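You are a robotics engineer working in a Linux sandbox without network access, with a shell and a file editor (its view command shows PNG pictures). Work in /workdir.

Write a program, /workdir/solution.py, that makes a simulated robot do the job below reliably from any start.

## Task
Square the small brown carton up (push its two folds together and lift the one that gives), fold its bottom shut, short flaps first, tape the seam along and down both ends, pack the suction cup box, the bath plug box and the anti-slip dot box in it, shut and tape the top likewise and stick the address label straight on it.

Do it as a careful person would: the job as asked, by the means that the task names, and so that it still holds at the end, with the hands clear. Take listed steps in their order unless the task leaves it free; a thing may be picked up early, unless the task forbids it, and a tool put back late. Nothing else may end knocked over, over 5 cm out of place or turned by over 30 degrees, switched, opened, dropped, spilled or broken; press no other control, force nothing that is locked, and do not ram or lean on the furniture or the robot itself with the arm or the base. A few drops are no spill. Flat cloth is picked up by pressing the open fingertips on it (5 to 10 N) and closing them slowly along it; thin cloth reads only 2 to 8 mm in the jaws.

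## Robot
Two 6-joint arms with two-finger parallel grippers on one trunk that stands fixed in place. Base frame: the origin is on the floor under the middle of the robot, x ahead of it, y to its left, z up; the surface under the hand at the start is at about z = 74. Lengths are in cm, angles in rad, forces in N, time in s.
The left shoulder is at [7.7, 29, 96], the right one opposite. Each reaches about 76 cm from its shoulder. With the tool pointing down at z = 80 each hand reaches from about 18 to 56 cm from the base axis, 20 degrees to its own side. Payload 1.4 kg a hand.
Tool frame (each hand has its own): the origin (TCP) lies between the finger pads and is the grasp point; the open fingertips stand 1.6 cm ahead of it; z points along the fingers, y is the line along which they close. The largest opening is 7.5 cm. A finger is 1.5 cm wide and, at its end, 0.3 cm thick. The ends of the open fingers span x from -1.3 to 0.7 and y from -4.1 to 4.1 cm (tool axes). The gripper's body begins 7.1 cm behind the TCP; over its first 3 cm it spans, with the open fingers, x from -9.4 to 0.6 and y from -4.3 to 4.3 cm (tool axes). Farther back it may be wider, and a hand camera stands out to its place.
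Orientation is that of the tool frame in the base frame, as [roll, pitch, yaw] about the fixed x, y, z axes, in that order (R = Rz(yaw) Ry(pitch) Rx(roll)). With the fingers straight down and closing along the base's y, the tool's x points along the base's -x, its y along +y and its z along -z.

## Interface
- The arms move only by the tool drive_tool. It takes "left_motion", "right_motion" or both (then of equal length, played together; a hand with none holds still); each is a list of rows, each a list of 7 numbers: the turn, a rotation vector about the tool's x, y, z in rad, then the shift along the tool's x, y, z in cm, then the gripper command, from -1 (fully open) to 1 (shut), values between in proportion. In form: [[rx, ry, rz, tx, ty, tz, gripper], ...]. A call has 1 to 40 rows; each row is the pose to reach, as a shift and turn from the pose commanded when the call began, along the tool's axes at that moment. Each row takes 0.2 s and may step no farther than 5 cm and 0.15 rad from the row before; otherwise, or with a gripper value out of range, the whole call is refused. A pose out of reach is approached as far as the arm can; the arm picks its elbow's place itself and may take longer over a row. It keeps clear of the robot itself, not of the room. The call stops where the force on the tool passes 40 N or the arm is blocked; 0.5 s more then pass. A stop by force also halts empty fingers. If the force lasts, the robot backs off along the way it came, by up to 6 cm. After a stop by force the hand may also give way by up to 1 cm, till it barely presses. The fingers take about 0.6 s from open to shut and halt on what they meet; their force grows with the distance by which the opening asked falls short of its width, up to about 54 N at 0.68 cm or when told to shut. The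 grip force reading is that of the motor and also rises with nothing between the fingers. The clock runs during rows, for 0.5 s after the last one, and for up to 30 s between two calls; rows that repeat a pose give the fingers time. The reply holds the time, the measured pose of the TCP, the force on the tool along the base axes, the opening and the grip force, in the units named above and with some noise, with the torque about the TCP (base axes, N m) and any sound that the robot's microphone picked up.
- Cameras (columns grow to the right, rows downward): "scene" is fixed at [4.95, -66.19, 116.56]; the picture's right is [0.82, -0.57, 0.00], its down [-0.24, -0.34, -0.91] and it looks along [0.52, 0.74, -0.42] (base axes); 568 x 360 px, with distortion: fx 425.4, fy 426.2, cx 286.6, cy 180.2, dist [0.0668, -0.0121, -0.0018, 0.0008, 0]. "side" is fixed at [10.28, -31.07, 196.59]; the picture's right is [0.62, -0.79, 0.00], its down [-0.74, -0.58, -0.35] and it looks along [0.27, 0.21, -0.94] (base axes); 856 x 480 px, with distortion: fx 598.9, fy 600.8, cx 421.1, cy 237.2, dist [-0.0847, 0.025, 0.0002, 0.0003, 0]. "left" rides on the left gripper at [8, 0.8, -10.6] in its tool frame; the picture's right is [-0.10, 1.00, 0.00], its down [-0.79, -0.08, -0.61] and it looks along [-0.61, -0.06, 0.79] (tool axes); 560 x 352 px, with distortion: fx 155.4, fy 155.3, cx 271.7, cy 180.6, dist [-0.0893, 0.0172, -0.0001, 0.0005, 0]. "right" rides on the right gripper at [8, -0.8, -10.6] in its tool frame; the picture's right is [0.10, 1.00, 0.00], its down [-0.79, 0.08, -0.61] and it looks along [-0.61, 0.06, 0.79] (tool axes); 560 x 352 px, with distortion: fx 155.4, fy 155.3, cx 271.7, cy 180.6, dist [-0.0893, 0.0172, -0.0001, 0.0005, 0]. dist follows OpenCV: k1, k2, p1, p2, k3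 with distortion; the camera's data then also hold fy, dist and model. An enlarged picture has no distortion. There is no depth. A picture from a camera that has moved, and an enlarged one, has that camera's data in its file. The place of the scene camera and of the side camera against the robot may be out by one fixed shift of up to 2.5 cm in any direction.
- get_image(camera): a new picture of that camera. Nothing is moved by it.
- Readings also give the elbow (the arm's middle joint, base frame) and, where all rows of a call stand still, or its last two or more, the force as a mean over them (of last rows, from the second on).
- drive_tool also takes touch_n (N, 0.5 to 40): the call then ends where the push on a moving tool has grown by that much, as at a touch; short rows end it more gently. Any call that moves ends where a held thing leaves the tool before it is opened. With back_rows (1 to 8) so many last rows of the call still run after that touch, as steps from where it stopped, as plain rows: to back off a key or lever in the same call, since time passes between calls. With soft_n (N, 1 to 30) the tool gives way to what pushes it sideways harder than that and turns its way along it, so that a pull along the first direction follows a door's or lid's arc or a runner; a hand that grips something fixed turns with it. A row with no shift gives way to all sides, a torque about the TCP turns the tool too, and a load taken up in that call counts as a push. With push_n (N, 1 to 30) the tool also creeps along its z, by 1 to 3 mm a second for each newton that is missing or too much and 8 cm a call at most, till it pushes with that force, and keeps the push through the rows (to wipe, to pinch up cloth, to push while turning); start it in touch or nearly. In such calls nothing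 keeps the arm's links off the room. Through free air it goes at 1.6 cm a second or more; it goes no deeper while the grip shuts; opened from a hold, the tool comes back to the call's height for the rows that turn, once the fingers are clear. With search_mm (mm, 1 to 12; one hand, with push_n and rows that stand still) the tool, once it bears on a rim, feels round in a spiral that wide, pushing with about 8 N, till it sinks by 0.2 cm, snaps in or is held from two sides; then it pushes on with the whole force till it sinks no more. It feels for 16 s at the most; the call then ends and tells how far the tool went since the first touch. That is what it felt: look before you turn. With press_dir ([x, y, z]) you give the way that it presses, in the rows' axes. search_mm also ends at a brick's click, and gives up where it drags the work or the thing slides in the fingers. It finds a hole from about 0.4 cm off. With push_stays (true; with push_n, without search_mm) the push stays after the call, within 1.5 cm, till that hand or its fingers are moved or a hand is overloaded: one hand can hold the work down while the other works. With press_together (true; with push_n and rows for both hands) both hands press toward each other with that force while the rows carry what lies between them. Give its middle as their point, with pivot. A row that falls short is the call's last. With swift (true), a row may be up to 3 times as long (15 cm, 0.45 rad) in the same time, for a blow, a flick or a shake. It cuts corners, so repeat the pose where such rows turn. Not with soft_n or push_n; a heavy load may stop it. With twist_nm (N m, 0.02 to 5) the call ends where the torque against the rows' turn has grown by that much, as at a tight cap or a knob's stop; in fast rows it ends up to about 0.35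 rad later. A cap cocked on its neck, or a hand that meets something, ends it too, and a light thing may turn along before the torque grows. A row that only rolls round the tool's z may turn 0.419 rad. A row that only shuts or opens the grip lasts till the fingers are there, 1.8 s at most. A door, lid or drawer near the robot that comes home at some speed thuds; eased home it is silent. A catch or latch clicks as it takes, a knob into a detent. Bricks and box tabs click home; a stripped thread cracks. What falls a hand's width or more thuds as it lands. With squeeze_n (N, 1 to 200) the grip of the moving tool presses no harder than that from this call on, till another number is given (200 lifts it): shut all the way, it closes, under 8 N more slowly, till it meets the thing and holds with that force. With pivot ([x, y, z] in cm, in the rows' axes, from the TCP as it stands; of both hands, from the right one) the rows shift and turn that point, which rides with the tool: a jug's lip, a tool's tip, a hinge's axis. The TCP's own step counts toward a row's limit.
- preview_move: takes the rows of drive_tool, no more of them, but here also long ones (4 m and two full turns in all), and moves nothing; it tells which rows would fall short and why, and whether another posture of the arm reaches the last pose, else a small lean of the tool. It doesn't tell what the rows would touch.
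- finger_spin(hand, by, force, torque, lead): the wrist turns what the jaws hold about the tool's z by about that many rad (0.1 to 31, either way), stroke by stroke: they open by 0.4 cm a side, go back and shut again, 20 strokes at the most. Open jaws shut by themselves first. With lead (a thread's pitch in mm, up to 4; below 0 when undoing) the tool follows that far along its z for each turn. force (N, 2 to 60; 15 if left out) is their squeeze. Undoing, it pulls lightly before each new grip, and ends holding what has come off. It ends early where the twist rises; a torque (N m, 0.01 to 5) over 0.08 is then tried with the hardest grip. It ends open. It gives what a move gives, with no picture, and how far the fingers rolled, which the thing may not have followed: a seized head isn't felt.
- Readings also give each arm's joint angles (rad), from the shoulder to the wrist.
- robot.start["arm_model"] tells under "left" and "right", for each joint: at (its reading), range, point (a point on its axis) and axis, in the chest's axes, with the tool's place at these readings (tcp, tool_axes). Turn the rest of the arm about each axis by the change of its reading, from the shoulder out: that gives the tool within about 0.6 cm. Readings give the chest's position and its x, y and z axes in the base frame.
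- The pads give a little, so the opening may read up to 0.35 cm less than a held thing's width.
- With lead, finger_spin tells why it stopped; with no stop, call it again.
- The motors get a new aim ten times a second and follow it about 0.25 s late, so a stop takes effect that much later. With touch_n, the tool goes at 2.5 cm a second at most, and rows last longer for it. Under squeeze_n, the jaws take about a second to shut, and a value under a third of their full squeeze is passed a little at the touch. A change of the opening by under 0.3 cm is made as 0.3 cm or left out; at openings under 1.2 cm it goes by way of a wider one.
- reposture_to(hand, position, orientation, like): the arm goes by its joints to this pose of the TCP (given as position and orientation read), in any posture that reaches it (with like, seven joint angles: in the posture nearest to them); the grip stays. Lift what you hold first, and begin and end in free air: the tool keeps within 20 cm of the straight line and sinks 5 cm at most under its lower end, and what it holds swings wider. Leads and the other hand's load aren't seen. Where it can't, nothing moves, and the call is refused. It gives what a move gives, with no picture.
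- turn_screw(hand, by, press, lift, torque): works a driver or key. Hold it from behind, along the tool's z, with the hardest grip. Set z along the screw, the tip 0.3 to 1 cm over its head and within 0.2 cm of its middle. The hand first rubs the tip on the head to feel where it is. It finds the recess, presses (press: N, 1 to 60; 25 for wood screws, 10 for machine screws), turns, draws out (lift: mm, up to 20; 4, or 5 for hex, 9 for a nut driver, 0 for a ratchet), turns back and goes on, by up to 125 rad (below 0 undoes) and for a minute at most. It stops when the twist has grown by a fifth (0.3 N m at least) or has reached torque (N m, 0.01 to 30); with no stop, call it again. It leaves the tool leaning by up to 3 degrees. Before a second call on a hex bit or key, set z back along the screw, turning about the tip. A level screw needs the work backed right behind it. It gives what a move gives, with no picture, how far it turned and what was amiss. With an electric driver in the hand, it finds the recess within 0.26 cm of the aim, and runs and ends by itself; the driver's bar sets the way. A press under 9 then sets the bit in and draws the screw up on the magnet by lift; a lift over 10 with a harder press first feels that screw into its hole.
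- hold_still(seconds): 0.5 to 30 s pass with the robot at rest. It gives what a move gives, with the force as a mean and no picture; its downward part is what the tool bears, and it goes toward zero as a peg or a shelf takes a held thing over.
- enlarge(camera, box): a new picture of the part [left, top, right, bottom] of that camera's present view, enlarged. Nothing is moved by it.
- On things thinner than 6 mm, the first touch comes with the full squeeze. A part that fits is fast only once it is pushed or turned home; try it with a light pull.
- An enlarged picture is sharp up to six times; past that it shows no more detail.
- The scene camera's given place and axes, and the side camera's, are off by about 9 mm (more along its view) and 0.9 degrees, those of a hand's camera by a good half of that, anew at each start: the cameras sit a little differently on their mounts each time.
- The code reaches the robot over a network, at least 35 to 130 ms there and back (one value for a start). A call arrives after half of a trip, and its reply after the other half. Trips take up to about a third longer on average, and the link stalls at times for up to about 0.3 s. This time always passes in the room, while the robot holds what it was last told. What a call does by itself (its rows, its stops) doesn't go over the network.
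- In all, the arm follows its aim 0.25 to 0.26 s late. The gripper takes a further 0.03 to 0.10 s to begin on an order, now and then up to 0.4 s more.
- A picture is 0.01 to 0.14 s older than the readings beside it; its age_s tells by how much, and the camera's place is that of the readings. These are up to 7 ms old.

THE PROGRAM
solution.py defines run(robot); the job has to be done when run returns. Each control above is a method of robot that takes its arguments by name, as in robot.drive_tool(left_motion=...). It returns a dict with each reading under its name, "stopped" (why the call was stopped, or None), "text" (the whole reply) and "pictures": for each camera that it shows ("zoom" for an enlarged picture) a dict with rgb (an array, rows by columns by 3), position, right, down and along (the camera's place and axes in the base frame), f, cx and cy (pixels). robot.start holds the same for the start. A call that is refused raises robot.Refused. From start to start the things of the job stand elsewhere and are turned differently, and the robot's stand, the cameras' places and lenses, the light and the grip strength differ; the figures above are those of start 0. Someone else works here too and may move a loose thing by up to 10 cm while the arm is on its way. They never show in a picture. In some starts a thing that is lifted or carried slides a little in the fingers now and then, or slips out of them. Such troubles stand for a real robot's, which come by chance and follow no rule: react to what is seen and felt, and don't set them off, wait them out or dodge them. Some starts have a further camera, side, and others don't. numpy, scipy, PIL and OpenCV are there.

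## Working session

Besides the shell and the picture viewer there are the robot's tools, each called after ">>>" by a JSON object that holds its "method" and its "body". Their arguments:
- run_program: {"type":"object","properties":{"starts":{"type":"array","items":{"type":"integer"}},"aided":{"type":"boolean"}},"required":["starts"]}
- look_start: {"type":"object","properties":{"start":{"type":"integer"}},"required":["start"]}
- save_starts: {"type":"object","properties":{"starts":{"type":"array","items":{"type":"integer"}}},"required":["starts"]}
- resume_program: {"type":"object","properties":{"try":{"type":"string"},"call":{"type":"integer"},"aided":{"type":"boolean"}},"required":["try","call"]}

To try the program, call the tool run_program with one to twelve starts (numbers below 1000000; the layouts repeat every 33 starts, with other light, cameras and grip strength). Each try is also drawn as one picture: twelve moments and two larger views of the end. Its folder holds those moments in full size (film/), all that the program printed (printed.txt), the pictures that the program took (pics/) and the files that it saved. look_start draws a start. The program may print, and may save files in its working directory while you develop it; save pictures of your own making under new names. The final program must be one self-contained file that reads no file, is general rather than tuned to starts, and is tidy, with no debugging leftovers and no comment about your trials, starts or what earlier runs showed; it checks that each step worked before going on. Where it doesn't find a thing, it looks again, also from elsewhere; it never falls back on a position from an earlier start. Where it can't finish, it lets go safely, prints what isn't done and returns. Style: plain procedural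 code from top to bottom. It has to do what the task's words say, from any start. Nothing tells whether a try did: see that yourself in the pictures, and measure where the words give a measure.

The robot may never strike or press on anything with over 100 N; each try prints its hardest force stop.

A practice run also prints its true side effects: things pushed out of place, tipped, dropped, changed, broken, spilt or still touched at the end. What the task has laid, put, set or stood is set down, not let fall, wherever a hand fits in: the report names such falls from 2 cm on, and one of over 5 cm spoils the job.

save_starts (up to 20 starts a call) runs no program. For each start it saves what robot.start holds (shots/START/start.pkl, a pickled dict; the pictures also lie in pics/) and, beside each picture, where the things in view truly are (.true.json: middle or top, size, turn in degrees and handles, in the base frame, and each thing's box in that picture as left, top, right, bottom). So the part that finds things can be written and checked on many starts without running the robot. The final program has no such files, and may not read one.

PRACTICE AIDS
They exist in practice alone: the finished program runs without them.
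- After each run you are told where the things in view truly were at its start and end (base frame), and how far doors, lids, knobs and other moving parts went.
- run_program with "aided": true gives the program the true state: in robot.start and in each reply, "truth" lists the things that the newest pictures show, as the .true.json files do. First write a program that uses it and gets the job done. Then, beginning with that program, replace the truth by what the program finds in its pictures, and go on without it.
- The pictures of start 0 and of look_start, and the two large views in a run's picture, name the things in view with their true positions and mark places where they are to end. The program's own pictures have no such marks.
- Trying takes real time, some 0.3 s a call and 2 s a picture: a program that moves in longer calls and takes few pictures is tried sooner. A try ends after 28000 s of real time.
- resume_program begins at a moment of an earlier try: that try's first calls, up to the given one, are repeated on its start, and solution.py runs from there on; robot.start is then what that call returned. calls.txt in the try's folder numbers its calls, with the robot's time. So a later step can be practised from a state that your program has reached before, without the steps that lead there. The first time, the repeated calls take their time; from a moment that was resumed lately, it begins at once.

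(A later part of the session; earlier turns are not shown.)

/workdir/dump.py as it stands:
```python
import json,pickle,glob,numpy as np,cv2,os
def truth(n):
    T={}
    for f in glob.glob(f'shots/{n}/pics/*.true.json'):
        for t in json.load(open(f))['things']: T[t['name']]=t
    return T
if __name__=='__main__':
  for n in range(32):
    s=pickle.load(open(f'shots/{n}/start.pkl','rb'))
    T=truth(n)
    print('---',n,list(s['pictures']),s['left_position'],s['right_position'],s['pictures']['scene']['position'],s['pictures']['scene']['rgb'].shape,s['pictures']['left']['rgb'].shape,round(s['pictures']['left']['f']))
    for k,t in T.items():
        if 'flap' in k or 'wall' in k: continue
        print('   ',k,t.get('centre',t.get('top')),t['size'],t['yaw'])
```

```bash
cd /workdir && ls && ls src exp && cat src/00_base.py && cat src/10_carton.py
```

```text
b.py
dev.py
dry.py
dump.py
exp
fitk.py
k1.py
k2.py
m.py
pics
runs
shots
solution.py
src
start0
top.py
v
exp:
_gun.py
e1.py
e2.py
e3.py
e4.py
e5.py
e6.py
e7.py
e8.py
e9.py
g1.py
g2.py
g3.py
g4.py
s1.py
s2.py
s3.py
s4.py
s5.py

src:
00_base.py
10_carton.py
"""Erect, tape, pack, shut and label a small carton with two arms."""
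import math

import cv2
import numpy as np
from scipy.optimize import least_squares
from scipy.spatial.transform import Rotation

HANDS = ("left", "right")
OPEN, SHUT = -1.0, 1.0
UP = np.array([0.0, 0.0, 1.0])
S = {}  # all that is known about the robot and the room in this run


class Failed(Exception):
    """A step could not be done."""


# ---------------------------------------------------------------- geometry

def vec(*values):
    return np.array(values, float)


def unit(v):
    v = np.asarray(v, float)
    return v / np.linalg.norm(v)


def cross(a, b):
    return np.array([a[1] * b[2] - a[2] * b[1], a[2] * b[0] - a[0] * b[2], a[0] * b[1] - a[1] * b[0]])


def wrap(angle, period=360.0):
    return (angle + period / 2) % period - period / 2


def turn(axis, degrees):
    """Rotation matrix about an axis."""
    return cv2.Rodrigues(unit(axis) * math.radians(degrees))[0]


def rotvec(R):
    return Rotation.from_matrix(R).as_rotvec()


def frame(R=None, p=(0, 0, 0)):
    T = np.eye(4)
    if R is not None:
        T[:3, :3] = R
    T[:3, 3] = p
    return T


def inv(T):
    return frame(T[:3, :3].T, -T[:3, :3].T @ T[:3, 3])


def at(T, points):
    return np.asarray(points, float) @ T[:3, :3].T + T[:3, 3]


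def shifted(T, by):
    return frame(T[:3, :3], T[:3, 3] + by)


def turned(T, point, axis, degrees):
    R = turn(axis, degrees)
    return frame(R @ T[:3, :3], point + R @ (T[:3, 3] - point))


def blend(A, B, t):
    R = A[:3, :3] @ cv2.Rodrigues(rotvec(A[:3, :3].T @ B[:3, :3]) * t)[0]
    return frame(R, A[:3, 3] + t * (B[:3, 3] - A[:3, 3]))


def apart(A, B):
    """Distance in cm and angle in rad between two poses."""
    c = (np.trace(A[:3, :3].T @ B[:3, :3]) - 1) / 2
    return np.linalg.norm(A[:3, 3] - B[:3, 3]), math.acos(min(1.0, max(-1.0, c)))


def tool(point, z, x, local=(0, 0, 0)):
    """Tool pose with the fingers along z, its x axis toward x and the tool's point `local` at `point`."""
    z = unit(z)
    x = unit(np.asarray(x, float) - z * (z @ np.asarray(x, float)))
    R = np.column_stack([x, cross(z, x), z])
    return frame(R, np.asarray(point, float) - R @ np.asarray(local, float))


# ---------------------------------------------------------------- the arms

ARM_BASE = {"left": vec(6, 30, 96), "right": vec(6, -30, 96)}
UPPER_ARM, FOREARM, WRIST_LINK = 26.4, 25.23, 7.4
WRIST = vec(-4.4, 0, -16.63)
TIP = vec(0, 0, 1.6)
STIFFNESS = vec(76, 76, 80, 12.5, 10.3, 10)  # N m a rad
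JOINT_LOW = vec(-2.55, -1.536, 0.035, -1.536, -1.536, -2.059)
JOINT_HIGH = vec(2.55, 2.059, 3.054, 1.536, 1.536, 2.059)


def joints(hand, T):
    """Joint angles (heading, shoulder, elbow, pitch, side tilt, roll) for a tool pose, or None."""
    w = T[:3, :3] @ WRIST + T[:3, 3] - ARM_BASE[hand]
    heading = math.atan2(w[1], w[0])
    out = vec(math.cos(heading), math.sin(heading), 0)
    side = vec(-out[1], out[0], 0)
    z = T[:3, 2]
    tilt = math.asin(min(1.0, max(-1.0, z @ side)))
    slope = math.atan2(z[2], z @ out)
    r = w @ out - 2.0 - WRIST_LINK * math.cos(slope)
    h = w[2] - WRIST_LINK * math.sin(slope)
    d = math.hypot(r, h)
    c = (d * d - UPPER_ARM ** 2 - FOREARM ** 2) / (2 * UPPER_ARM * FOREARM)
    if abs(c) > 1:
        return None
    bend = math.acos(c)
    rise = math.atan2(h, r) + math.atan2(FOREARM * math.sin(bend), UPPER_ARM + FOREARM * math.cos(bend))
    shoulder = math.pi / 2 - rise
    elbow = 1.811 - shoulder - (rise - bend)
    pitch = wrap(math.pi / 2 - shoulder - elbow - slope, 2 * math.pi)
    x0 = out * math.sin(slope) - UP * math.cos(slope)
    roll = math.atan2(T[:3, 0] @ cross(z, x0), T[:3, 0] @ x0)
    return vec(heading, shoulder, elbow, pitch, tilt, roll)


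def arm_chain(hand, q):
    """Tool pose and the points shoulder, elbow, pitch joint and wrist for joint angles."""
    out = vec(math.cos(q[0]), math.sin(q[0]), 0)
    side = vec(-out[1], out[0], 0)
    slopes = (math.pi / 2 - q[1], 1.811 - q[1] - q[2], math.pi / 2 - q[1] - q[2] - q[3])
    points = [ARM_BASE[hand] + 2.0 * out]
    for length, slope in zip((UPPER_ARM, FOREARM, WRIST_LINK), slopes):
        d = out * math.cos(slope) + UP * math.sin(slope)
        points.append(points[-1] + length * d)
    z = d * math.cos(q[4]) + side * math.sin(q[4])
    x0 = out * math.sin(slope) - UP * math.cos(slope)
    return tool(points[-1], z, x0 * math.cos(q[5]) + cross(z, x0) * math.sin(q[5]), WRIST), points


def slack(hand, T):
    """How far, in rad, the arm stays from its limits at a tool pose; negative when out of reach."""
    q = joints(hand, T)
    if q is None:
        return -1.0
    return float(min((q - JOINT_LOW).min(), (JOINT_HIGH - q).min(), q[2] - 0.45))


def bearing(hand, T, force, point=TIP, torque=(0, 0, 0)):
    """The pose to command so that the soft arm stands at T while its `point` pushes with `force` (N)."""
    q = joints(hand, T)
    if q is None:
        raise Failed("a pose is out of the %s arm's reach" % hand)
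    load = np.zeros(6)
    for i in range(6):
        U = arm_chain(hand, q + 1e-4 * np.eye(6)[i])[0]
        spin = U[:3, :3] @ T[:3, :3].T
        load[i] = (at(U, point) - at(T, point)) @ force / 1e-2 + vec(spin[2, 1], spin[0, 2], spin[1, 0]) @ torque / 1e-4
    return arm_chain(hand, np.clip(q + load / STIFFNESS, JOINT_LOW + 0.01, JOINT_HIGH - 0.01))[0]


def note(reply):
    """Keep the readings of a reply."""
    for hand in HANDS:
        if hand + "_position" in reply:
            R = Rotation.from_euler("xyz", reply[hand + "_orientation"]).as_matrix()
            S["pose"][hand] = frame(R, reply[hand + "_position"])
            S["force"][hand] = np.array(reply[hand + "_ft_force"], float)
            S["gap"][hand] = float(reply[hand + "_finger_gap"])
    return reply


def gap_command(cm):
    return 1.0 - 2.0 * min(max(cm, 0.0), 7.5) / 7.5


def line(A, B, cm=2.5, rad=0.11, least=1):
    """Poses from A (left out) to B in even steps."""
    d, a = apart(A, B)
    n = max(least, math.ceil(d / cm - 1e-6), math.ceil(a / rad - 1e-6))
    return [blend(A, B, (i + 1) / n) for i in range(n)]


def through(start, poses, cm=2.5, rad=0.11):
    path = []
    for T in poses:
        path += line(path[-1] if path else start, T, cm, rad)
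    return path


def drive(robot, paths, grips=None, **options):
    """Play lists of tool poses, one a row, given in the base frame for one hand or both."""
    count = max(len(p) for p in paths.values())
    S["grip"].update(grips or {})
    for first in range(0, count, 40):
        motions, ends = {}, {}
        for hand, path in paths.items():
            rows, back = [], inv(S["aim"][hand])
            for i in range(first, min(first + 40, count)):
                ends[hand] = path[min(i, len(path) - 1)]
                D = back @ ends[hand]
                rows.append([float(v) for v in (*rotvec(D[:3, :3]), *D[:3, 3], S["grip"][hand])])
            motions[hand + "_motion"] = rows
        reply = note(robot.drive_tool(**motions, **options))
        S["aim"].update(ends)
        if reply["stopped"] or "out of reach" in reply["text"]:
            for hand in paths:
                S["aim"][hand] = S["pose"][hand].copy()
            break
    return reply


def move(robot, hand, *poses, cm=2.5, rad=0.11, grip=None, **options):
    path = through(S["aim"][hand], poses, cm, rad)
    return drive(robot, {hand: path}, None if grip is None else {hand: grip}, **options)


def set_grip(robot, hand, value, rows=3, **options):
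    return drive(robot, {hand: [S["aim"][hand]] * rows}, {hand: value}, **options)


def joint_path(hand, A, B, cm=4.0, rad=0.14):
    """Poses from A to B along a straight line in joint space."""
    a, b = joints(hand, A), joints(hand, B)
    if a is None or b is None:
        raise Failed("a pose is out of the %s arm's reach" % hand)
    n = 1
    while True:
        path = [arm_chain(hand, a + (b - a) * (i + 1) / n)[0] for i in range(n)]
        steps = np.array([apart(P, Q) for P, Q in zip([A] + path, path)])
        worst = max(steps[:, 0].max() / cm, steps[:, 1].max() / rad)
        if worst <= 1:
            return path
        n = max(n + 1, int(n * worst))


def begin(robot):
    S.clear()
    S.update(pose={}, force={}, gap={}, grip={hand: OPEN for hand in HANDS})
    note(robot.start)
    S["aim"] = {hand: S["pose"][hand].copy() for hand in HANDS}
# ---------------------------------------------------------------- the carton
# Its frame: origin in the middle of the tube, z toward the top flaps, y toward the left wall, x toward the front wall.

LONG, WIDE, HIGH, FLAP, CARD = 22.0, 15.0, 10.1, 7.6, 0.35
SIDES = ("front", "right", "back", "left")
ENDS = {"bottom": -1, "top": 1}


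def sin(degrees):
    return math.sin(math.radians(degrees))


def cos(degrees):
    return math.cos(math.radians(degrees))


def wall(side, theta):
    """Middle of a wall, its direction round the tube, its outward normal, half its length and half its height."""
    across = vec(-sin(theta), -cos(theta), 0)
    if side in ("front", "back"):
        sign = 1 if side == "front" else -1
        normal = vec(sign, 0, 0)
        return -sign * across * WIDE / 2 + normal * CARD / 2, vec(0, 1, 0), normal, LONG / 2, HIGH / 2
    sign = 1 if side == "left" else -1
    normal = sign * vec(-cos(theta), sin(theta), 0)
    return vec(0, sign * LONG / 2, 0) + normal * CARD / 2, across, normal, WIDE / 2, HIGH / 2 - CARD


def flap(side, end, theta, angle):
    """Middle of a flap's hinge, the hinge's direction, the flap's direction, its outward normal and half its width."""
    middle, along, normal, half, high = wall(side, theta)
    out = UP * ENDS[end]
    return middle + out * high, along, out * cos(angle) - normal * sin(angle), normal * cos(angle) + out * sin(angle), half - 0.45
```

```bash
cd /workdir && cat dev.py && cat b.py && cat dry.py && cat m.py
```

```text
# ======== DEV HARNESS ========
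import pickle, os, time, sys, traceback
np.set_printoptions(precision=2, suppress=True, linewidth=200)
_LOG = []
_REC = []
def log(*a):
    _LOG.append(" ".join(("%.2f" % x) if isinstance(x, float) else str(x) for x in a))
class Dev:
    def __init__(self, robot, n=0):
        self.r = robot; self.n = n; self.start = robot.start; self.Refused = robot.Refused
        self.truth = {t["name"].replace("small brown carton ", ""): t for t in robot.start.get("truth", [])}
        self.t = robot.start.get("time", 0)
    def __getattr__(self, name):
        f = getattr(self.r, name)
        def call(**kw):
            self.n += 1
            r = f(**kw)
            if "truth" in r:
                self.truth = {t["name"].replace("small brown carton ", ""): t for t in r["truth"]}
            self.t = r.get("time", self.t)
            _REC.append((self.n, name, {k: v for k, v in kw.items() if "motion" not in k}, {k: v for k, v in r.items() if k != "pictures"}, {h: S["aim"][h].copy() for h in S.get("aim", {})}))
            extra = [l for l in r["text"].split("\n") if l.split(":")[0] not in ("time", "chest position", "chest axes") and not l.startswith(("left_", "right_")) and "joints allow" not in l]
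            if name not in ("enlarge", "get_image", "preview_move") and extra:
                log("   #%d" % self.n, name, " | ".join(extra)[:260])
            return r
        return call
def state(robot, tag="", hands=HANDS):
    out = "#%d t%.0f %s" % (robot.n, robot.t, tag)
    for h in hands:
        P, A = S["pose"][h], S["aim"][h]
        out += " %s p%s e%s a%.1f F%s g%.1f" % (h[0].upper(), P[:3, 3].round(1), (P[:3, 3] - A[:3, 3]).round(1), math.degrees(apart(P, A)[1]), S["force"][h].round(0).astype(int), S["gap"][h])
    log(out)
def angles(robot):
    T = robot.truth
    g = lambda k: "%4.0f" % T[k]["now"] if k in T else "   ?"
    ins = T.get("inside", {})
    log("     wall", g("left wall"), g("right wall"), "| bot LRFB", *[g(s + " bottom flap") for s in ("left", "right", "front", "back")], "| top", *[g(s + " top flap") for s in ("left", "right", "front", "back")], "| in", ins.get("top"), ins.get("yaw"))
def dev_project(cam, P):
    d = np.atleast_2d(P) - cam["position"]
    z = d @ cam["along"]
    return np.c_[cam["f"] * (d @ cam["right"]) / z + cam["cx"], cam["f"] * (d @ cam["down"]) / z + cam["cy"]], z
def snap(robot, tag, centre=None, size=22, cams=("scene",)):
    for c in cams:
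        if c in HANDS:
            pic = robot.get_image(camera=c)["pictures"][c]
        else:
            cam = S["dev_cams"].get(c)
            if cam is None: continue
            uv, z = dev_project(cam, centre if centre is not None else S["dev_centre"])
            r = cam["f"] * size / z[0]
            H, W = cam["shape"][:2]
            box = [max(0, uv[0, 0] - r), max(0, uv[0, 1] - r * .62), min(W, uv[0, 0] + r), min(H, uv[0, 1] + r * .62)]
            try:
                pic = robot.enlarge(camera=c, box=[int(b) for b in box])["pictures"]["zoom"]
            except robot.Refused as e:
                log("snap refused", e); continue
        cv2.imwrite("s%03d_%s_%s.jpg" % (robot.n, tag, c), pic["rgb"][:, :, ::-1], [cv2.IMWRITE_JPEG_QUALITY, 92])
def checkpoint(robot, tag):
    pickle.dump((robot.n, S), open("ck_%s.pkl" % tag, "wb"))
    log("== checkpoint", tag, "call", robot.n)
def run(robot):
    t0 = time.time()
    if RESUME:
        n, old = pickle.loads(RESUME)
        S.clear(); S.update(old)
        robot = Dev(robot, n)
        if not robot.truth:
            robot.preview_move(left_motion=[[0, 0, 0, 0, 0, 0, S["grip"]["left"]]])
    else:
        begin(robot)
        S["dev_cams"] = {c: dict({k: v for k, v in p.items() if k != "rgb"}, shape=p["rgb"].shape) for c, p in robot.start["pictures"].items()}
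        robot = Dev(robot)
    try:
        experiment(robot)
    except Exception:
        log(traceback.format_exc()[-900:])
    log("real time %.0f s, calls %d, sim %.0f s" % (time.time() - t0, robot.n, robot.t))
    open("log.txt", "w").write("\n".join(_LOG) + "\n")
    pickle.dump(_REC, open("rec.pkl", "wb"))
def true_flat(robot):
    ins = robot.truth["inside"]
    R = turn(UP, ins["yaw"] + 90)
    p = vec(*ins["top"][:2], 74) + R[:, 0] * 4.5
    return frame(R, p)
def hzoom(robot, tag, hand, centre, size):
    pic = robot.get_image(camera=hand)["pictures"][hand]
    cam = {k: np.array(v) for k, v in pic.items() if k != "rgb"}
    uv, z = dev_project(cam, centre)
    r = cam["f"] * size / z[0]
    H, W = pic["rgb"].shape[:2]
    box = [max(0, uv[0, 0] - r), max(0, uv[0, 1] - r * .62), min(W, uv[0, 0] + r), min(H, uv[0, 1] + r * .62)]
    pic = robot.enlarge(camera=hand, box=[int(b) for b in box])["pictures"]["zoom"]
    cv2.imwrite("s%03d_%s_%s.jpg" % (robot.n, tag, hand), pic["rgb"][:, :, ::-1], [cv2.IMWRITE_JPEG_QUALITY, 92])
def tr(robot, *names):
    for k, t in robot.truth.items():
        if any(n in k for n in names): log("     ", {a: b for a, b in t.items() if a != "box"})
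def true_carton(robot):
    T = robot.truth
    th = T["left wall"]["now"] if "left wall" in T else T["right wall"]["now"] if "right wall" in T else 180 - T["back wall"]["now"] if "back wall" in T else S.get("dev_theta", 90)
    S["dev_theta"] = th
    a, b, flaps = [], [], {}
    for s in SIDES:
        if s + " wall" in T: a.append(wall(s, th)[0]); b.append(T[s + " wall"]["centre"])
        for e in ENDS:
            t = T.get("%s %s flap" % (s, e))
            if t:
                flaps[s, e] = t["now"]; h, _, d, _, _ = flap(s, e, th, t["now"])
                a += [h, h + d * 3.8]; b += [t["pivot"], t["centre"]]
    a, b = np.array(a), np.array(b)
    if len(a) < 4: log("true_carton: too few parts"); return None, th, flaps
    R = Rotation.align_vectors(b - b.mean(0), a - a.mean(0))[0].as_matrix()
    return frame(R, b.mean(0) - R @ a.mean(0)), th, flaps
def carton_state(robot, tag=""):
    C, th, fl = true_carton(robot)
    g = lambda e: " ".join("%3.0f" % fl[s, e] if (s, e) in fl else "  ?" for s in ("left", "right", "front", "back"))
    log("     %s wall %.0f | bot LRFB %s | top %s" % (tag, th, g("bottom"), g("top")), *(() if C is None else ("| c", C[:3, 3].round(1), "y", C[:3, 1].round(2), "z", C[:3, 2].round(2))))
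    return C, th, fl
def jmove(robot, hand, *poses, **kw):
    path, A = [], S["aim"][hand]
    for T in poses:
        if slack(hand, T) < 0: log("SLACK", hand, slack(hand, T), joints(hand, T))
        path += joint_path(hand, A, T); A = T
    return drive(robot, {hand: path}, **kw)
def both(robot, L, R, cm=2.5, rad=0.11, **kw):
    pl, pr = [S["aim"]["left"]], [S["aim"]["right"]]
    for A, B in zip(L, R):
        n = max(len(line(pl[-1], A, cm, rad)), len(line(pr[-1], B, cm, rad)))
        pl += line(pl[-1], A, cm, rad, n); pr += line(pr[-1], B, cm, rad, n)
    return drive(robot, {"left": pl[1:], "right": pr[1:]}, **kw)
def lying(robot):
    C, th, _ = true_carton(robot)
    return frame(turn(UP, math.degrees(math.atan2(C[1, 2], C[0, 2]))), at(C, wall("front", th)[0]) * vec(1, 1, 0) + UP * 74), th
#!/usr/bin/env python3
# usage: b.py exp/NAME.py [RUNNO:CHECKPOINT]  -> builds solution.py for a dev run
import sys,glob,pickle
src="".join(open(f).read()+"\n\n" for f in sorted(glob.glob('/workdir/src/*.py')) if not f.endswith('99_main.py'))
res='RESUME = None\n'; info=dict(start=0,dir=None)
if len(sys.argv)>2:
    r,c=sys.argv[2].split(':'); d=glob.glob(f'/workdir/runs/{int(r):03d}_*')[0]
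    b=open(f'{d}/ck_{c}.pkl','rb').read(); res=f'RESUME = {b!r}\n'
    info=dict(start=int(d.split('start')[-1]),dir=d,call=pickle.loads(b)[0])
    print('resume try',d.split('/')[-1],'call',pickle.loads(b)[0])
code=src+open('/workdir/dev.py').read()+res+open(sys.argv[1]).read()
compile(code,'solution.py','exec')
open('/workdir/solution.py','w').write(code)
pickle.dump(info,open('/workdir/v/last_build.pkl','wb'))
#!/usr/bin/env python3
# kinematic dry run of the built solution.py: reports reach problems and crashes
import sys,os,pickle,glob,numpy as np
from scipy.spatial.transform import Rotation as Ro
ns={}; exec(compile(open('/workdir/solution.py').read(),'solution.py','exec'),ns)
info=pickle.load(open('/workdir/v/last_build.pkl','rb'))
start=pickle.load(open('/workdir/shots/%d/start.pkl'%info['start'],'rb'))
from dump import truth
T=list(truth(info['start']).values())
if info['dir']:
    for r in pickle.load(open(info['dir']+'/rec.pkl','rb')):
        if r[0]<=info['call'] and 'truth' in r[3]: T=r[3]['truth']
start['truth']=T
class R:
    class Refused(Exception): pass
    start=start; n=0; t=0
    def rep(s,P=None):
        S=ns['S']; o=dict(text='',stopped=None,pictures={},time=s.t,truth=T)
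        for h in ('left','right'):
            A=(P or {}).get(h,S['aim'][h]); o[h+'_position']=A[:3,3]; o[h+'_orientation']=Ro.from_matrix(A[:3,:3]).as_euler('xyz'); o[h+'_ft_force']=[0,0,0]; o[h+'_finger_gap']=max(2.2,(1-S['grip'][h])*3.75); o[h+'_wrist_torque']=[0,0,0]
        return o
    def drive_tool(s,**k):
        s.n+=1; S=ns['S']; P={}
        for h in ('left','right'):
            rows=k.get(h+'_motion')
            if rows is None: continue
            last=np.eye(4); worst=(9,)
            for i,r in enumerate(rows):
                D=ns['frame'](Ro.from_rotvec(r[:3]).as_matrix(),r[3:6]); d,a=ns['apart'](last,D); last=D
                if d>5 or a>.15: print('drive',s.n,h,'STEP',i,d,a)
                P[h]=S['aim'][h]@D; sl=ns['slack'](h,P[h])
                if sl<worst[0]: worst=(sl,i,ns['joints'](h,P[h]),P[h][:3,3])
            if worst[0]<0.05: print('drive',s.n,h,'slack %.2f row %d'%worst[:2],worst[2],worst[3])
        s.t+=len(rows or k.get('left_motion'))*.2+.5
        return s.rep(P)
    def hold_still(s,**k): return s.rep()
    def preview_move(s,**k): return s.rep()
    def get_image(s,camera): return dict(text='',pictures={camera:start['pictures'][camera]})
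    def enlarge(s,camera,box): return dict(text='',pictures={'zoom':start['pictures'][camera]})
os.makedirs('/tmp/dry',exist_ok=True); os.chdir('/tmp/dry'); ns['run'](R())
L=open('log.txt').read()
print(L[L.index('Traceback'):] if 'Traceback' in L else L[L.index('  File'):] if '  File' in L else "\n".join(l for l in L.split('\n') if l.startswith(('SLACK','real','!'))))
#!/usr/bin/env python3
# usage: m.py [RUNNO|-] [glob] [cols] [width] -> prints log, montage of snaps in v/m.jpg
import sys,glob,cv2,numpy as np,os
a=sys.argv[1:]+[None]*4
runs=sorted(glob.glob('/workdir/runs/*'),key=lambda d:int(os.path.basename(d).split('_')[0]))
d=runs[-1] if a[0] in (None,'-') else glob.glob(f'/workdir/runs/{int(a[0]):03d}_*')[0]
pats=(a[1] or '*').split(',')
fs=sorted({f for p in pats for f in glob.glob(f'{d}/s[0-9]*{p}*.jpg')}); cols=int(a[2] or 3); w=int(a[3] or 520); h=w*5//8
print(d,len(fs),'pictures')
if a[1] is None and os.path.exists(d+'/log.txt'): print(open(d+'/log.txt').read())
ims=[]
for f in fs:
    im=cv2.resize(cv2.imread(f),(w,h),interpolation=cv2.INTER_AREA); cv2.putText(im,os.path.basename(f)[1:-4],(4,14),0,.5,(0,255,255),1); ims.append(im)
if ims:
    while len(ims)%cols: ims.append(np.zeros_like(ims[0]))
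    cv2.imwrite('/workdir/v/m.jpg',np.vstack([np.hstack(ims[i:i+cols]) for i in range(0,len(ims),cols)]),[cv2.IMWRITE_JPEG_QUALITY,90])
```

```bash
cd /workdir && cat exp/s1.py && cat exp/s5.py && cat exp/_gun.py && cat exp/g2.py
```

```text
def experiment(robot):
    F = true_flat(robot); S["F"] = F
    S["dev_centre"] = at(F, (0, -8, 6))
    def tp(p, lean, local=TIP):
        return F @ tool(p, (0, sin(lean), -cos(lean)), (-1, 0, 0), local)
    X, u = -1, F[:3, 1]
    both(robot, [tp((X, 13, 8), -35), tp((X, 12.5, -0.8), -35)], [tp((X, -28, 8), 0), tp((X, -27.5, -0.6), 0)], grips={"left": SHUT, "right": SHUT})
    for f, z in [(3, 0), (10, 1), (16, 2), (21, 2), (25, 2), (29, 2)]:
        L = bearing("left", tp((X, 11.3, 0), -35), -u * f - UP * (3 + f * z / 37)); R = bearing("right", tp((X, -26.3, z), 0), u * f + UP * (f * z / 37 + (2 if z else -2)))
        both(robot, [L], [R], cm=1); state(robot, "push%d" % f)
        if carton_state(robot)[1] > 8: break
    checkpoint(robot, "popped")
    def pair(a, slide, f, lean):
        corner = vec(X, -11 - 15 * cos(a) - slide, 15 * sin(a)); foot = vec(X, 11 - slide, 0)
        d = F[:3, :3] @ unit(corner - foot)
        return bearing("left", tp(foot + vec(0, 0.4, 0), lean), d * f * vec(1, 1, 0) - UP * 3), bearing("right", tp(corner + vec(0, -0.7, -1.2), 0), -d * f * vec(1, 1, 0) - UP * (d[2] * f))
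    def stage(keys):
        P = [pair(*k) for k in keys]
        both(robot, [p[0] for p in P], [p[1] for p in P], cm=0.8); state(robot, "a%d" % keys[-1][0]); return carton_state(robot)
    stage([(15, 0.5, 18, -35), (30, 2, 13, -35)])
    stage([(45, 4.4, 9, -35), (60, 7.5, 7, -38)])
    stage([(75, 11, 5, -42), (90, 14, 4, -45), (100, 14, 4, -48)])
    snap(robot, "a100", size=25)
    checkpoint(robot, "a100")
    stage([(85, 14, 1, -48), (70, 14, 0, -48), (55, 14, -1, -48), (45, 14, -3, -48)])
    move(robot, "right", shifted(S["aim"]["right"], -u * 2 + UP * 7), grip=gap_command(4))
    C, th, _ = carton_state(robot)
    snap(robot, "rest", size=25)
    checkpoint(robot, "rest")
def experiment(robot):
    F, th = lying(robot)
    S["dev_centre"] = at(F, (0, 0, 8))
    u = F[:3, 1]
    WING = vec(-3.8, 0, -2.1)
    def corner(a):
        return vec(0, -11 - 15 * cos(a) - 0.35, 0.6 + 15 * sin(a))
    def hook(a, push=0, down=0, off=(0, 0, 0)):
        lean = np.interp(a, (50, 80, 100, 150), (20, 0, -12, -12))
        T = F @ tool(corner(a) + off, (0.3, sin(lean), -cos(lean)), (0, -1, 0), WING)
        return bearing("right", T, u * push - UP * down, WING)
    def stop(f, lean=-50):
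        return bearing("left", F @ tool((-2, 11.4, 0), (0, sin(lean), -cos(lean)), (-1, 0, 0), TIP), -u * f - UP * 3)
    def rep(tag):
        state(robot, tag, ["right"]); C, a, _ = carton_state(robot)
        G, _ = lying(robot); log("      corner in tool", at(inv(S["pose"]["right"]) @ G, corner(a)))
    jmove(robot, "right", hook(th, off=(0, -3, 5)))
    both(robot, [stop(1)] * 2, [hook(th, off=(0, -3, 0)), hook(th)], cm=1); rep("on")
    def go(angles):
        move(robot, "right", *[hook(a, np.interp(a, (50, 95, 110), (1, 2.5, 1)), np.interp(a, (50, 85, 100, 120, 150), (0, 1, 7, 6, 4))) for a in angles], cm=0.9); rep("a%d" % angles[-1])
    go(np.arange(60, 86, 5)); go(np.arange(90, 103, 4))
    snap(robot, "a102", size=25)
    move(robot, "left", F @ tool((-2, 20, 5), (0, -.77, -.64), (-1, 0, 0), TIP), F @ tool((-6, 34, 16), (0, -.6, -.7), (-1, 0, 0), TIP)); rep("alone")
    go(np.arange(106, 123, 4)); go(np.arange(126, 147, 4))
    snap(robot, "a146", size=25)
    checkpoint(robot, "a146")
    move(robot, "right", *[hook(a, 0, 0, (0, -np.interp(a, (80, 140), (1.5, 0)), np.interp(a, (80, 140), (1, 0)))) for a in np.arange(140, 74, -5)], cm=0.9); rep("back")
    move(robot, "right", shifted(S["aim"]["right"], UP * 5 - u * 2)); carton_state(robot)
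    robot.hold_still(seconds=6); carton_state(robot)
    snap(robot, "rest", size=25)
    checkpoint(robot, "square")
ROLLER = vec(10.55, -5.86, 0)
def gun_grip(kind, g, x=-8.5, z=-0.5):
    a = math.radians(g)
    return tool((x, -2.8, z), (math.sin(a), 0, -math.cos(a)), (-1 if kind == 1 else 1, 0, 0))
def gunpose(B, s, h, nu):
    a = math.radians(nu); X = vec(math.sin(a), 0, -math.cos(a)); Y = vec(-math.cos(a), 0, -math.sin(a))
    R = np.column_stack([X, Y, cross(X, Y)])
    return B @ frame(R, vec(s, 0, h) - R @ ROLLER)
COM = vec(-1.5, -1, 0)
def gun_aim(G, force=(0, 0, 0)):
    T = G @ S["held"]
    r = at(G, ROLLER)
    return bearing("right", T, vec(*force) + UP * 4.5, at(inv(T), r), cross(at(G, COM) - r, UP * 4.5) / 100)
def gun_state(robot, tag, B):
    G = inv(B) @ S["pose"]["right"] @ inv(S["held"])
    t = robot.truth.get("blue tape gun", {})
    log("#%d" % robot.n, tag, "roller", at(G, ROLLER), "nu %.0f" % math.degrees(math.atan2(G[0, 0], -G[2, 0])), "axis", G[:3, 2], "F", (B[:3, :3].T @ S["force"]["right"]).round(0), "true low", t.get("foot_top_z"), "in", robot.truth.get("inside", {}).get("top"))
ROLLER = vec(10.55, -5.86, 0)
def gun_grip(kind, g, x=-8.5, z=-0.5):
    a = math.radians(g)
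    return tool((x, -2.8, z), (math.sin(a), 0, -math.cos(a)), (-1 if kind == 1 else 1, 0, 0))
def gunpose(B, s, h, nu):
    a = math.radians(nu); X = vec(math.sin(a), 0, -math.cos(a)); Y = vec(-math.cos(a), 0, -math.sin(a))
    R = np.column_stack([X, Y, cross(X, Y)])
    return B @ frame(R, vec(s, 0, h) - R @ ROLLER)
def jmove(robot, hand, *poses, **kw):
    path, A = [], S["aim"][hand]
    for T in poses:
        if slack(hand, T) < 0: log("SLACK", hand, slack(hand, T), joints(hand, T))
        path += joint_path(hand, A, T); A = T
    return drive(robot, {hand: path}, **kw)
def experiment(robot):
    G = frame(turn(UP, 12), (56.2, -48, 76.9)) @ frame(None, (3.6, 0.75, 0))
    F = true_flat(robot); S["F"] = F
    S["dev_centre"] = at(G, (-5, 0, 3))
    g1 = gun_grip(1, 25)
    jmove(robot, "right", shifted(G @ g1, UP * 8), grips={"right": gap_command(6)})
    move(robot, "right", G @ g1); state(robot, "at", ["right"])
    set_grip(robot, "right", SHUT, 5); state(robot, "shut", ["right"]); tr(robot, "gun")
    snap(robot, "shut", size=16, cams=["scene", "right"])
    move(robot, "right", shifted(G @ g1, UP * 4)); robot.hold_still(seconds=1); state(robot, "lift", ["right"]); tr(robot, "gun")
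    G2 = shifted(turned(G, at(G, (-18, -3, 0)), UP, 36), vec(-3, -2, 0))
    move(robot, "right", shifted(G2 @ g1, UP * 4), G2 @ g1); state(robot, "put", ["right"]); tr(robot, "gun")
    set_grip(robot, "right", gap_command(6))
    move(robot, "right", shifted(G2 @ g1, UP * 9))
    t = robot.truth["blue tape gun"]; G2 = frame(turn(UP, t["yaw"]), t["centre"]) @ frame(None, (3.6, 0.75, 0)); S["G"] = G2
    g2 = gun_grip(2, 10, x=-8)
    log("q", joints("right", G2 @ g2))
    jmove(robot, "right", shifted(G2 @ g2, UP * 8))
    checkpoint(robot, "parked")
    move(robot, "right", G2 @ g2); state(robot, "at", ["right"])
    set_grip(robot, "right", SHUT, 5); state(robot, "shut", ["right"]); tr(robot, "gun")
    S["held"] = inv(G2) @ S["pose"]["right"]
    snap(robot, "shut2", size=16, cams=["scene", "right"])
    move(robot, "right", shifted(G2 @ g2, UP * 10)); robot.hold_still(seconds=1); state(robot, "lift", ["right"]); tr(robot, "gun")
    snap(robot, "lift", size=20)
    B = F @ frame(turn(UP, 90), (0, -8, 0.9)); S["B"] = B
    jmove(robot, "left", F @ tool((0, 9, 10), (0, -.5, -1), (-1, 0, 0), TIP), grips={"left": SHUT})
    jmove(robot, "right", gunpose(B, -12, 8, -20) @ S["held"]); robot.hold_still(seconds=1); state(robot, "ready", ["right"]); tr(robot, "gun")
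    S["dev_centre"] = at(B, (-5, 0, 8))
    snap(robot, "ready", size=22, cams=["scene", "left", "right"])
    checkpoint(robot, "ready")
```

View /workdir/start0/pics/000_scene.png

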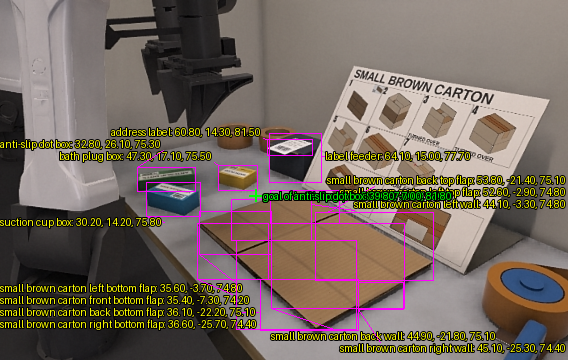

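View /workdir/start0/pics/000_side.png

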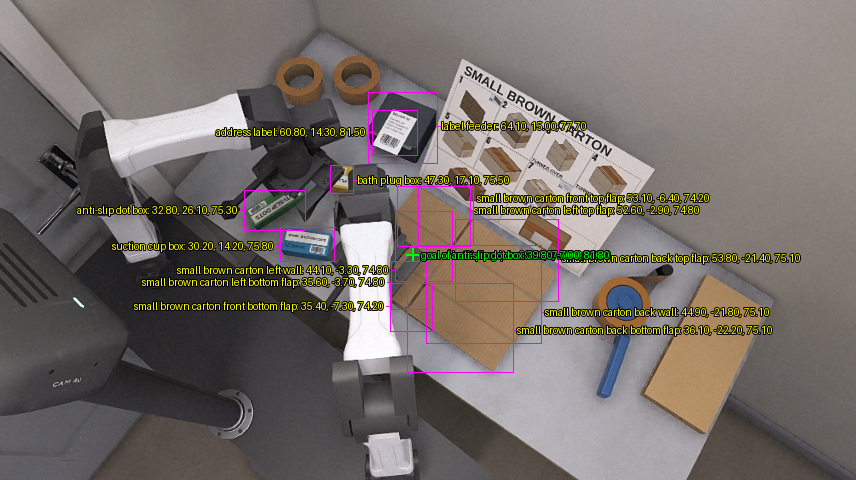

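```bash
cd /workdir && cat k2.py && cat k1.py && cat dump.py && ls v runs && ./m.py 25 && cat runs/025*/printed.txt | head -30
```

```text
exec(open('src/00_base.py').read()); exec(open('src/10_carton.py').read())
def squeeze_pose(hand,c,yaw,beta,phi,side):
    s=1 if hand=='left' else -1
    away=vec(-sin(phi),0,cos(phi))
    z=vec(0,-s,0)*cos(beta)-away*sin(beta)
    x=side*away   # +1: camera leans to the wall
    return frame(turn(UP,yaw),c)@tool((0,s*11.35,0),z,x,TIP)
for c in ((43,-15),(40,-5)):
 for hand in HANDS:
  for side in (1,-1):
   for beta in (30,45,60):
    o=[]
    for p0 in (45,60,75,90):
        sl=[slack(hand,squeeze_pose(hand,(*c,74+h),0,beta,p0-a,side)) for a,h in ((0,7.8),(0,12.7),(30,17),(60,17),(90,16),(90,7.8))]
        o.append("%5.2f(%d)"%(min(sl),np.argmin(sl)))
    print(c,hand,side,beta,*o)
exec(open('src/00_base.py').read())
ROLLER=vec(10.55,-5.86,0)
def grip(kind,g,x=-8.5):
    a=math.radians(g)
    return tool((x,-2.8,0),(math.sin(a),0,-math.cos(a)),(-1 if kind==1 else 1,0,0))
def gunpose(B,s,h,nu):
    # B: box frame, x = travel direction, z up, origin at top centre. nu: nose from straight down, positive toward travel
    a=math.radians(nu); X=vec(math.sin(a),0,-math.cos(a)); Y=vec(-math.cos(a),0,-math.sin(a))
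    R=np.column_stack([X,Y,cross(X,Y)])
    return B@frame(R,vec(s,0,h)-R@ROLLER)
KEY=[(-12.2,-5,5),(-12.2,0,5),(-11,1.2,0),(0,1.2,-25),(11,1.2,-50),(12.2,-5,-60),(12.2,-5,-35)]
if __name__=='__main__':
  for H in (91.6,84.1):
   for kind,g in [(1,0),(1,15),(1,25),(1,40),(1,55),(2,0),(2,25),(2,-25)]:
    out=[]
    for yaw in range(30,301,15):
        B=frame(turn(UP,yaw),(42,-10,H))
        sl=[slack('right',gunpose(B,*k)@grip(kind,g)) for k in KEY]
        out.append("%d:%.2f(%d)"%(yaw,min(sl),np.argmin(sl)) if min(sl)>-.25 else "")
    print(H,kind,g," ".join(o for o in out if o))
import json,pickle,glob,numpy as np,cv2,os
def truth(n):
    T={}
    for f in glob.glob(f'shots/{n}/pics/*.true.json'):
        for t in json.load(open(f))['things']: T[t['name']]=t
    return T
if __name__=='__main__':
  for n in range(32):
    s=pickle.load(open(f'shots/{n}/start.pkl','rb'))
    T=truth(n)
    print('---',n,list(s['pictures']),s['left_position'],s['right_position'],s['pictures']['scene']['position'],s['pictures']['scene']['rgb'].shape,s['pictures']['left']['rgb'].shape,round(s['pictures']['left']['f']))
    for k,t in T.items():
        if 'flap' in k or 'wall' in k: continue
        print('   ',k,t.get('centre',t.get('top')),t['size'],t['yaw'])
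runs:
003_start0
004_start0
005_start0
006_start0
007_start0
008_start0
009_start0
010_start0
011_start0
012_start0
013_start0
014_start0
015_start0
016_start0
017_start0
018_start0
019_start0
020_start0
021_start0
022_start0
023_start0
024_start0
025_start0

v:
last_build.pkl
m.jpg
side0.png
side1.png
side2.png
side3.png
top0.jpg
top1.jpg
/workdir/runs/025_start0 3 pictures
#16 t33 on R p[ 47.  -43.2  83.2] e[-0.1 -0.2 -0.5] a1.2 F[ 1 -1  0] g0.0
      wall 54 | bot LRFB  -0  -0   0   ? | top  -0  -0   0  -0 | c [ 44.3 -24.2  80.4] y [-0.11  0.99  0.  ] z [ 0.99  0.11 -0.  ]
      corner in tool [-4.26 -0.37 -2.33]
#17 t36 a85 R p[ 46.3 -35.8  87.5] e[ 0.5 -0.4  0.3] a1.0 F[ 2 -1  2] g0.0
      wall 88 | bot LRFB  -0  -0   0   0 | top  -0  -0   0  -0 | c [ 43.9 -20.   82. ] y [-0.12  0.99  0.01] z [ 0.99  0.12 -0.  ]
      corner in tool [-4.34 -0.19 -2.28]
#18 t38 a102 R p[ 45.2 -31.3  87.2] e[1.5 0.  1.6] a4.1 F[-1 -1  4] g0.0
      wall 108 | bot LRFB  -0  -0   1   0 | top  -0  -0   0  -0 | c [ 43.5 -17.6  81.7] y [-0.12  0.99  0.01] z [0.99 0.12 0.01]
      corner in tool [-4.49 -0.5  -2.27]
#20 t42 alone R p[ 45.2 -31.3  87.2] e[1.5 0.  1.6] a4.1 F[ 0 -1  4] g0.0
      wall 107 | bot LRFB  -0  -0   1   0 | top   ?  -0   0  -0 | c [ 43.3 -17.6  81.5] y [-0.14  0.99 -0.  ] z [0.99 0.14 0.  ]
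      corner in tool [-4.34 -0.41 -2.36]
#21 t44 a122 R p[ 44.1 -26.9  85. ] e[0.7 0.1 0.8] a1.9 F[-2 -2  2] g0.0
      wall 126 | bot LRFB  -0  -0   1   0 | top  -0  -0   0  -0 | c [ 42.9 -15.2  80.5] y [-0.14  0.99  0.  ] z [ 0.99  0.14 -0.  ]
      corner in tool [-4.45 -0.71 -2.4 ]
#22 t47 a146 R p[ 44.6 -23.9  83.7] e[ 1.1 -1.2  3.3] a4.6 F[-5 -5 15] g0.0
      wall 135 | bot LRFB  -0  -0   1   0 | top  -0  -0   0  -0 | c [ 43.6 -13.1  79.6] y [-0.15  0.99 -0.  ] z [0.99 0.15 0.  ]
      corner in tool [-4.32 -0.92 -2.35]
== checkpoint a146 call 23
#24 t54 back R p[ 46.6 -40.1  88.1] e[0.  0.  0.2] a0.6 F[-1  1  0] g0.0
      wall 87 | bot LRFB  -0  -0   1   0 | top   ?  -0   0  -0 | c [ 44.5 -18.7  81.8] y [-0.15  0.99  0.  ] z [ 0.99  0.15 -0.  ]
      corner in tool [-9.79 -1.   -0.71]
      wall 87 | bot LRFB  -0  -0   1   0 | top  -0  -0   ?  -0 | c [ 44.5 -18.7  81.8] y [-0.15  0.99  0.  ] z [ 0.99  0.15 -0.  ]
      wall 87 | bot LRFB  -0  -0   1   0 | top  -0  -0   ?  -0 | c [ 44.5 -18.7  81.8] y [-0.15  0.99  0.  ] z [ 0.99  0.15 -0.  ]
== checkpoint square call 27
real time 31 s, calls 27, sim 62 s
```

```bash
cd /workdir && ls runs/003_start0 runs/003_start0/pics runs/004_start0 runs/025_start0 | head -90; cat exp/e1.py | head -30
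```

```text
runs/003_start0:
calls.txt
film
film.png
pics
printed.txt
solution.py

runs/003_start0/pics:
000_left.json
000_left.png
000_right.json
000_right.png
000_scene.json
000_scene.png
000_side.json
000_side.png
001_zoom.json
001_zoom.png
002_zoom.json
002_zoom.png
003_zoom.json
003_zoom.png
004_zoom.json
004_zoom.png
005_zoom.json
005_zoom.png
006_zoom.json
006_zoom.png
007_zoom.json
007_zoom.png
008_zoom.json
008_zoom.png
009_zoom.json
009_zoom.png

runs/004_start0:
calls.txt
film
film.png
log.txt
pics
printed.txt
rec.pkl
s003_g0_scene.jpg
s004_g0_right.jpg
s006_g1_scene.jpg
s007_g1_right.jpg
s009_g2_scene.jpg
s010_g2_right.jpg
s012_above_scene.jpg
s014_touch_scene.jpg
solution.py

runs/025_start0:
calls.txt
ck_a146.pkl
ck_square.pkl
film
film.png
log.txt
pics
printed.txt
rec.pkl
s019_a102_scene.jpg
s023_a146_scene.jpg
s027_rest_scene.jpg
solution.py
def experiment(robot):
    ins = robot.truth["inside"]
    S["dev_centre"] = vec(35, -10, 90)
    log(os.getcwd(), os.path.exists("/workdir/b.py"))
    state(robot, "start")
    t = time.time()
    r = move(robot, "left", shifted(S["aim"]["left"], vec(0, 15, 0))); state(robot, "L"); log(time.time() - t, list(r["pictures"]), r["text"])
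    # show the gripper to the scene camera
    for i, x in enumerate([(-1, 0, 0), (-0.55, -0.83, 0), (-0.83, 0.55, 0)]):
        P = tool(vec(32, -25, 92), -UP, vec(*x))
        log(joints("right", P))
        move(robot, "right", P, grip=OPEN if i != 1 else SHUT); state(robot, "show", ["right"])
        snap(robot, "g%d" % i, vec(32, -25, 98), 17)
        snap(robot, "g%d" % i, cams=["right"])
    # touch the table with the shut fingers
    P = tool(vec(38, -40, 80), -UP, vec(-1, 0, 0))
    move(robot, "right", P, grip=SHUT); state(robot, "above", ["right"])
    snap(robot, "above", vec(38, -40, 78), 10)
    r = move(robot, "right", shifted(P, vec(0, 0, -7)), cm=0.5, touch_n=4); state(robot, "touch", ["right"])
    snap(robot, "touch", vec(38, -40, 78), 10)
    set_grip(robot, "right", SHUT); state(robot, "still", ["right"])
    for k in range(4):
        move(robot, "right", shifted(S["aim"]["right"], vec(0, 0, -0.5))); state(robot, "deeper", ["right"])
    move(robot, "right", shifted(S["aim"]["right"], vec(0, 0, 8))); state(robot, "up", ["right"])
    for d in [(1, 0, 0), (1, 0, 0), (-1, 0, 0), (-1, 0, 0), (0, 1, 0), (0, 1, 0), (0, -1, 0), (0, -1, 0), (0, 0, -1), (0, 0, -1), (0, 0, 1), (0, 0, 1)]:
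        move(robot, "right", shifted(S["aim"]["right"], vec(*d))); state(robot, str(d), ["right"])
```

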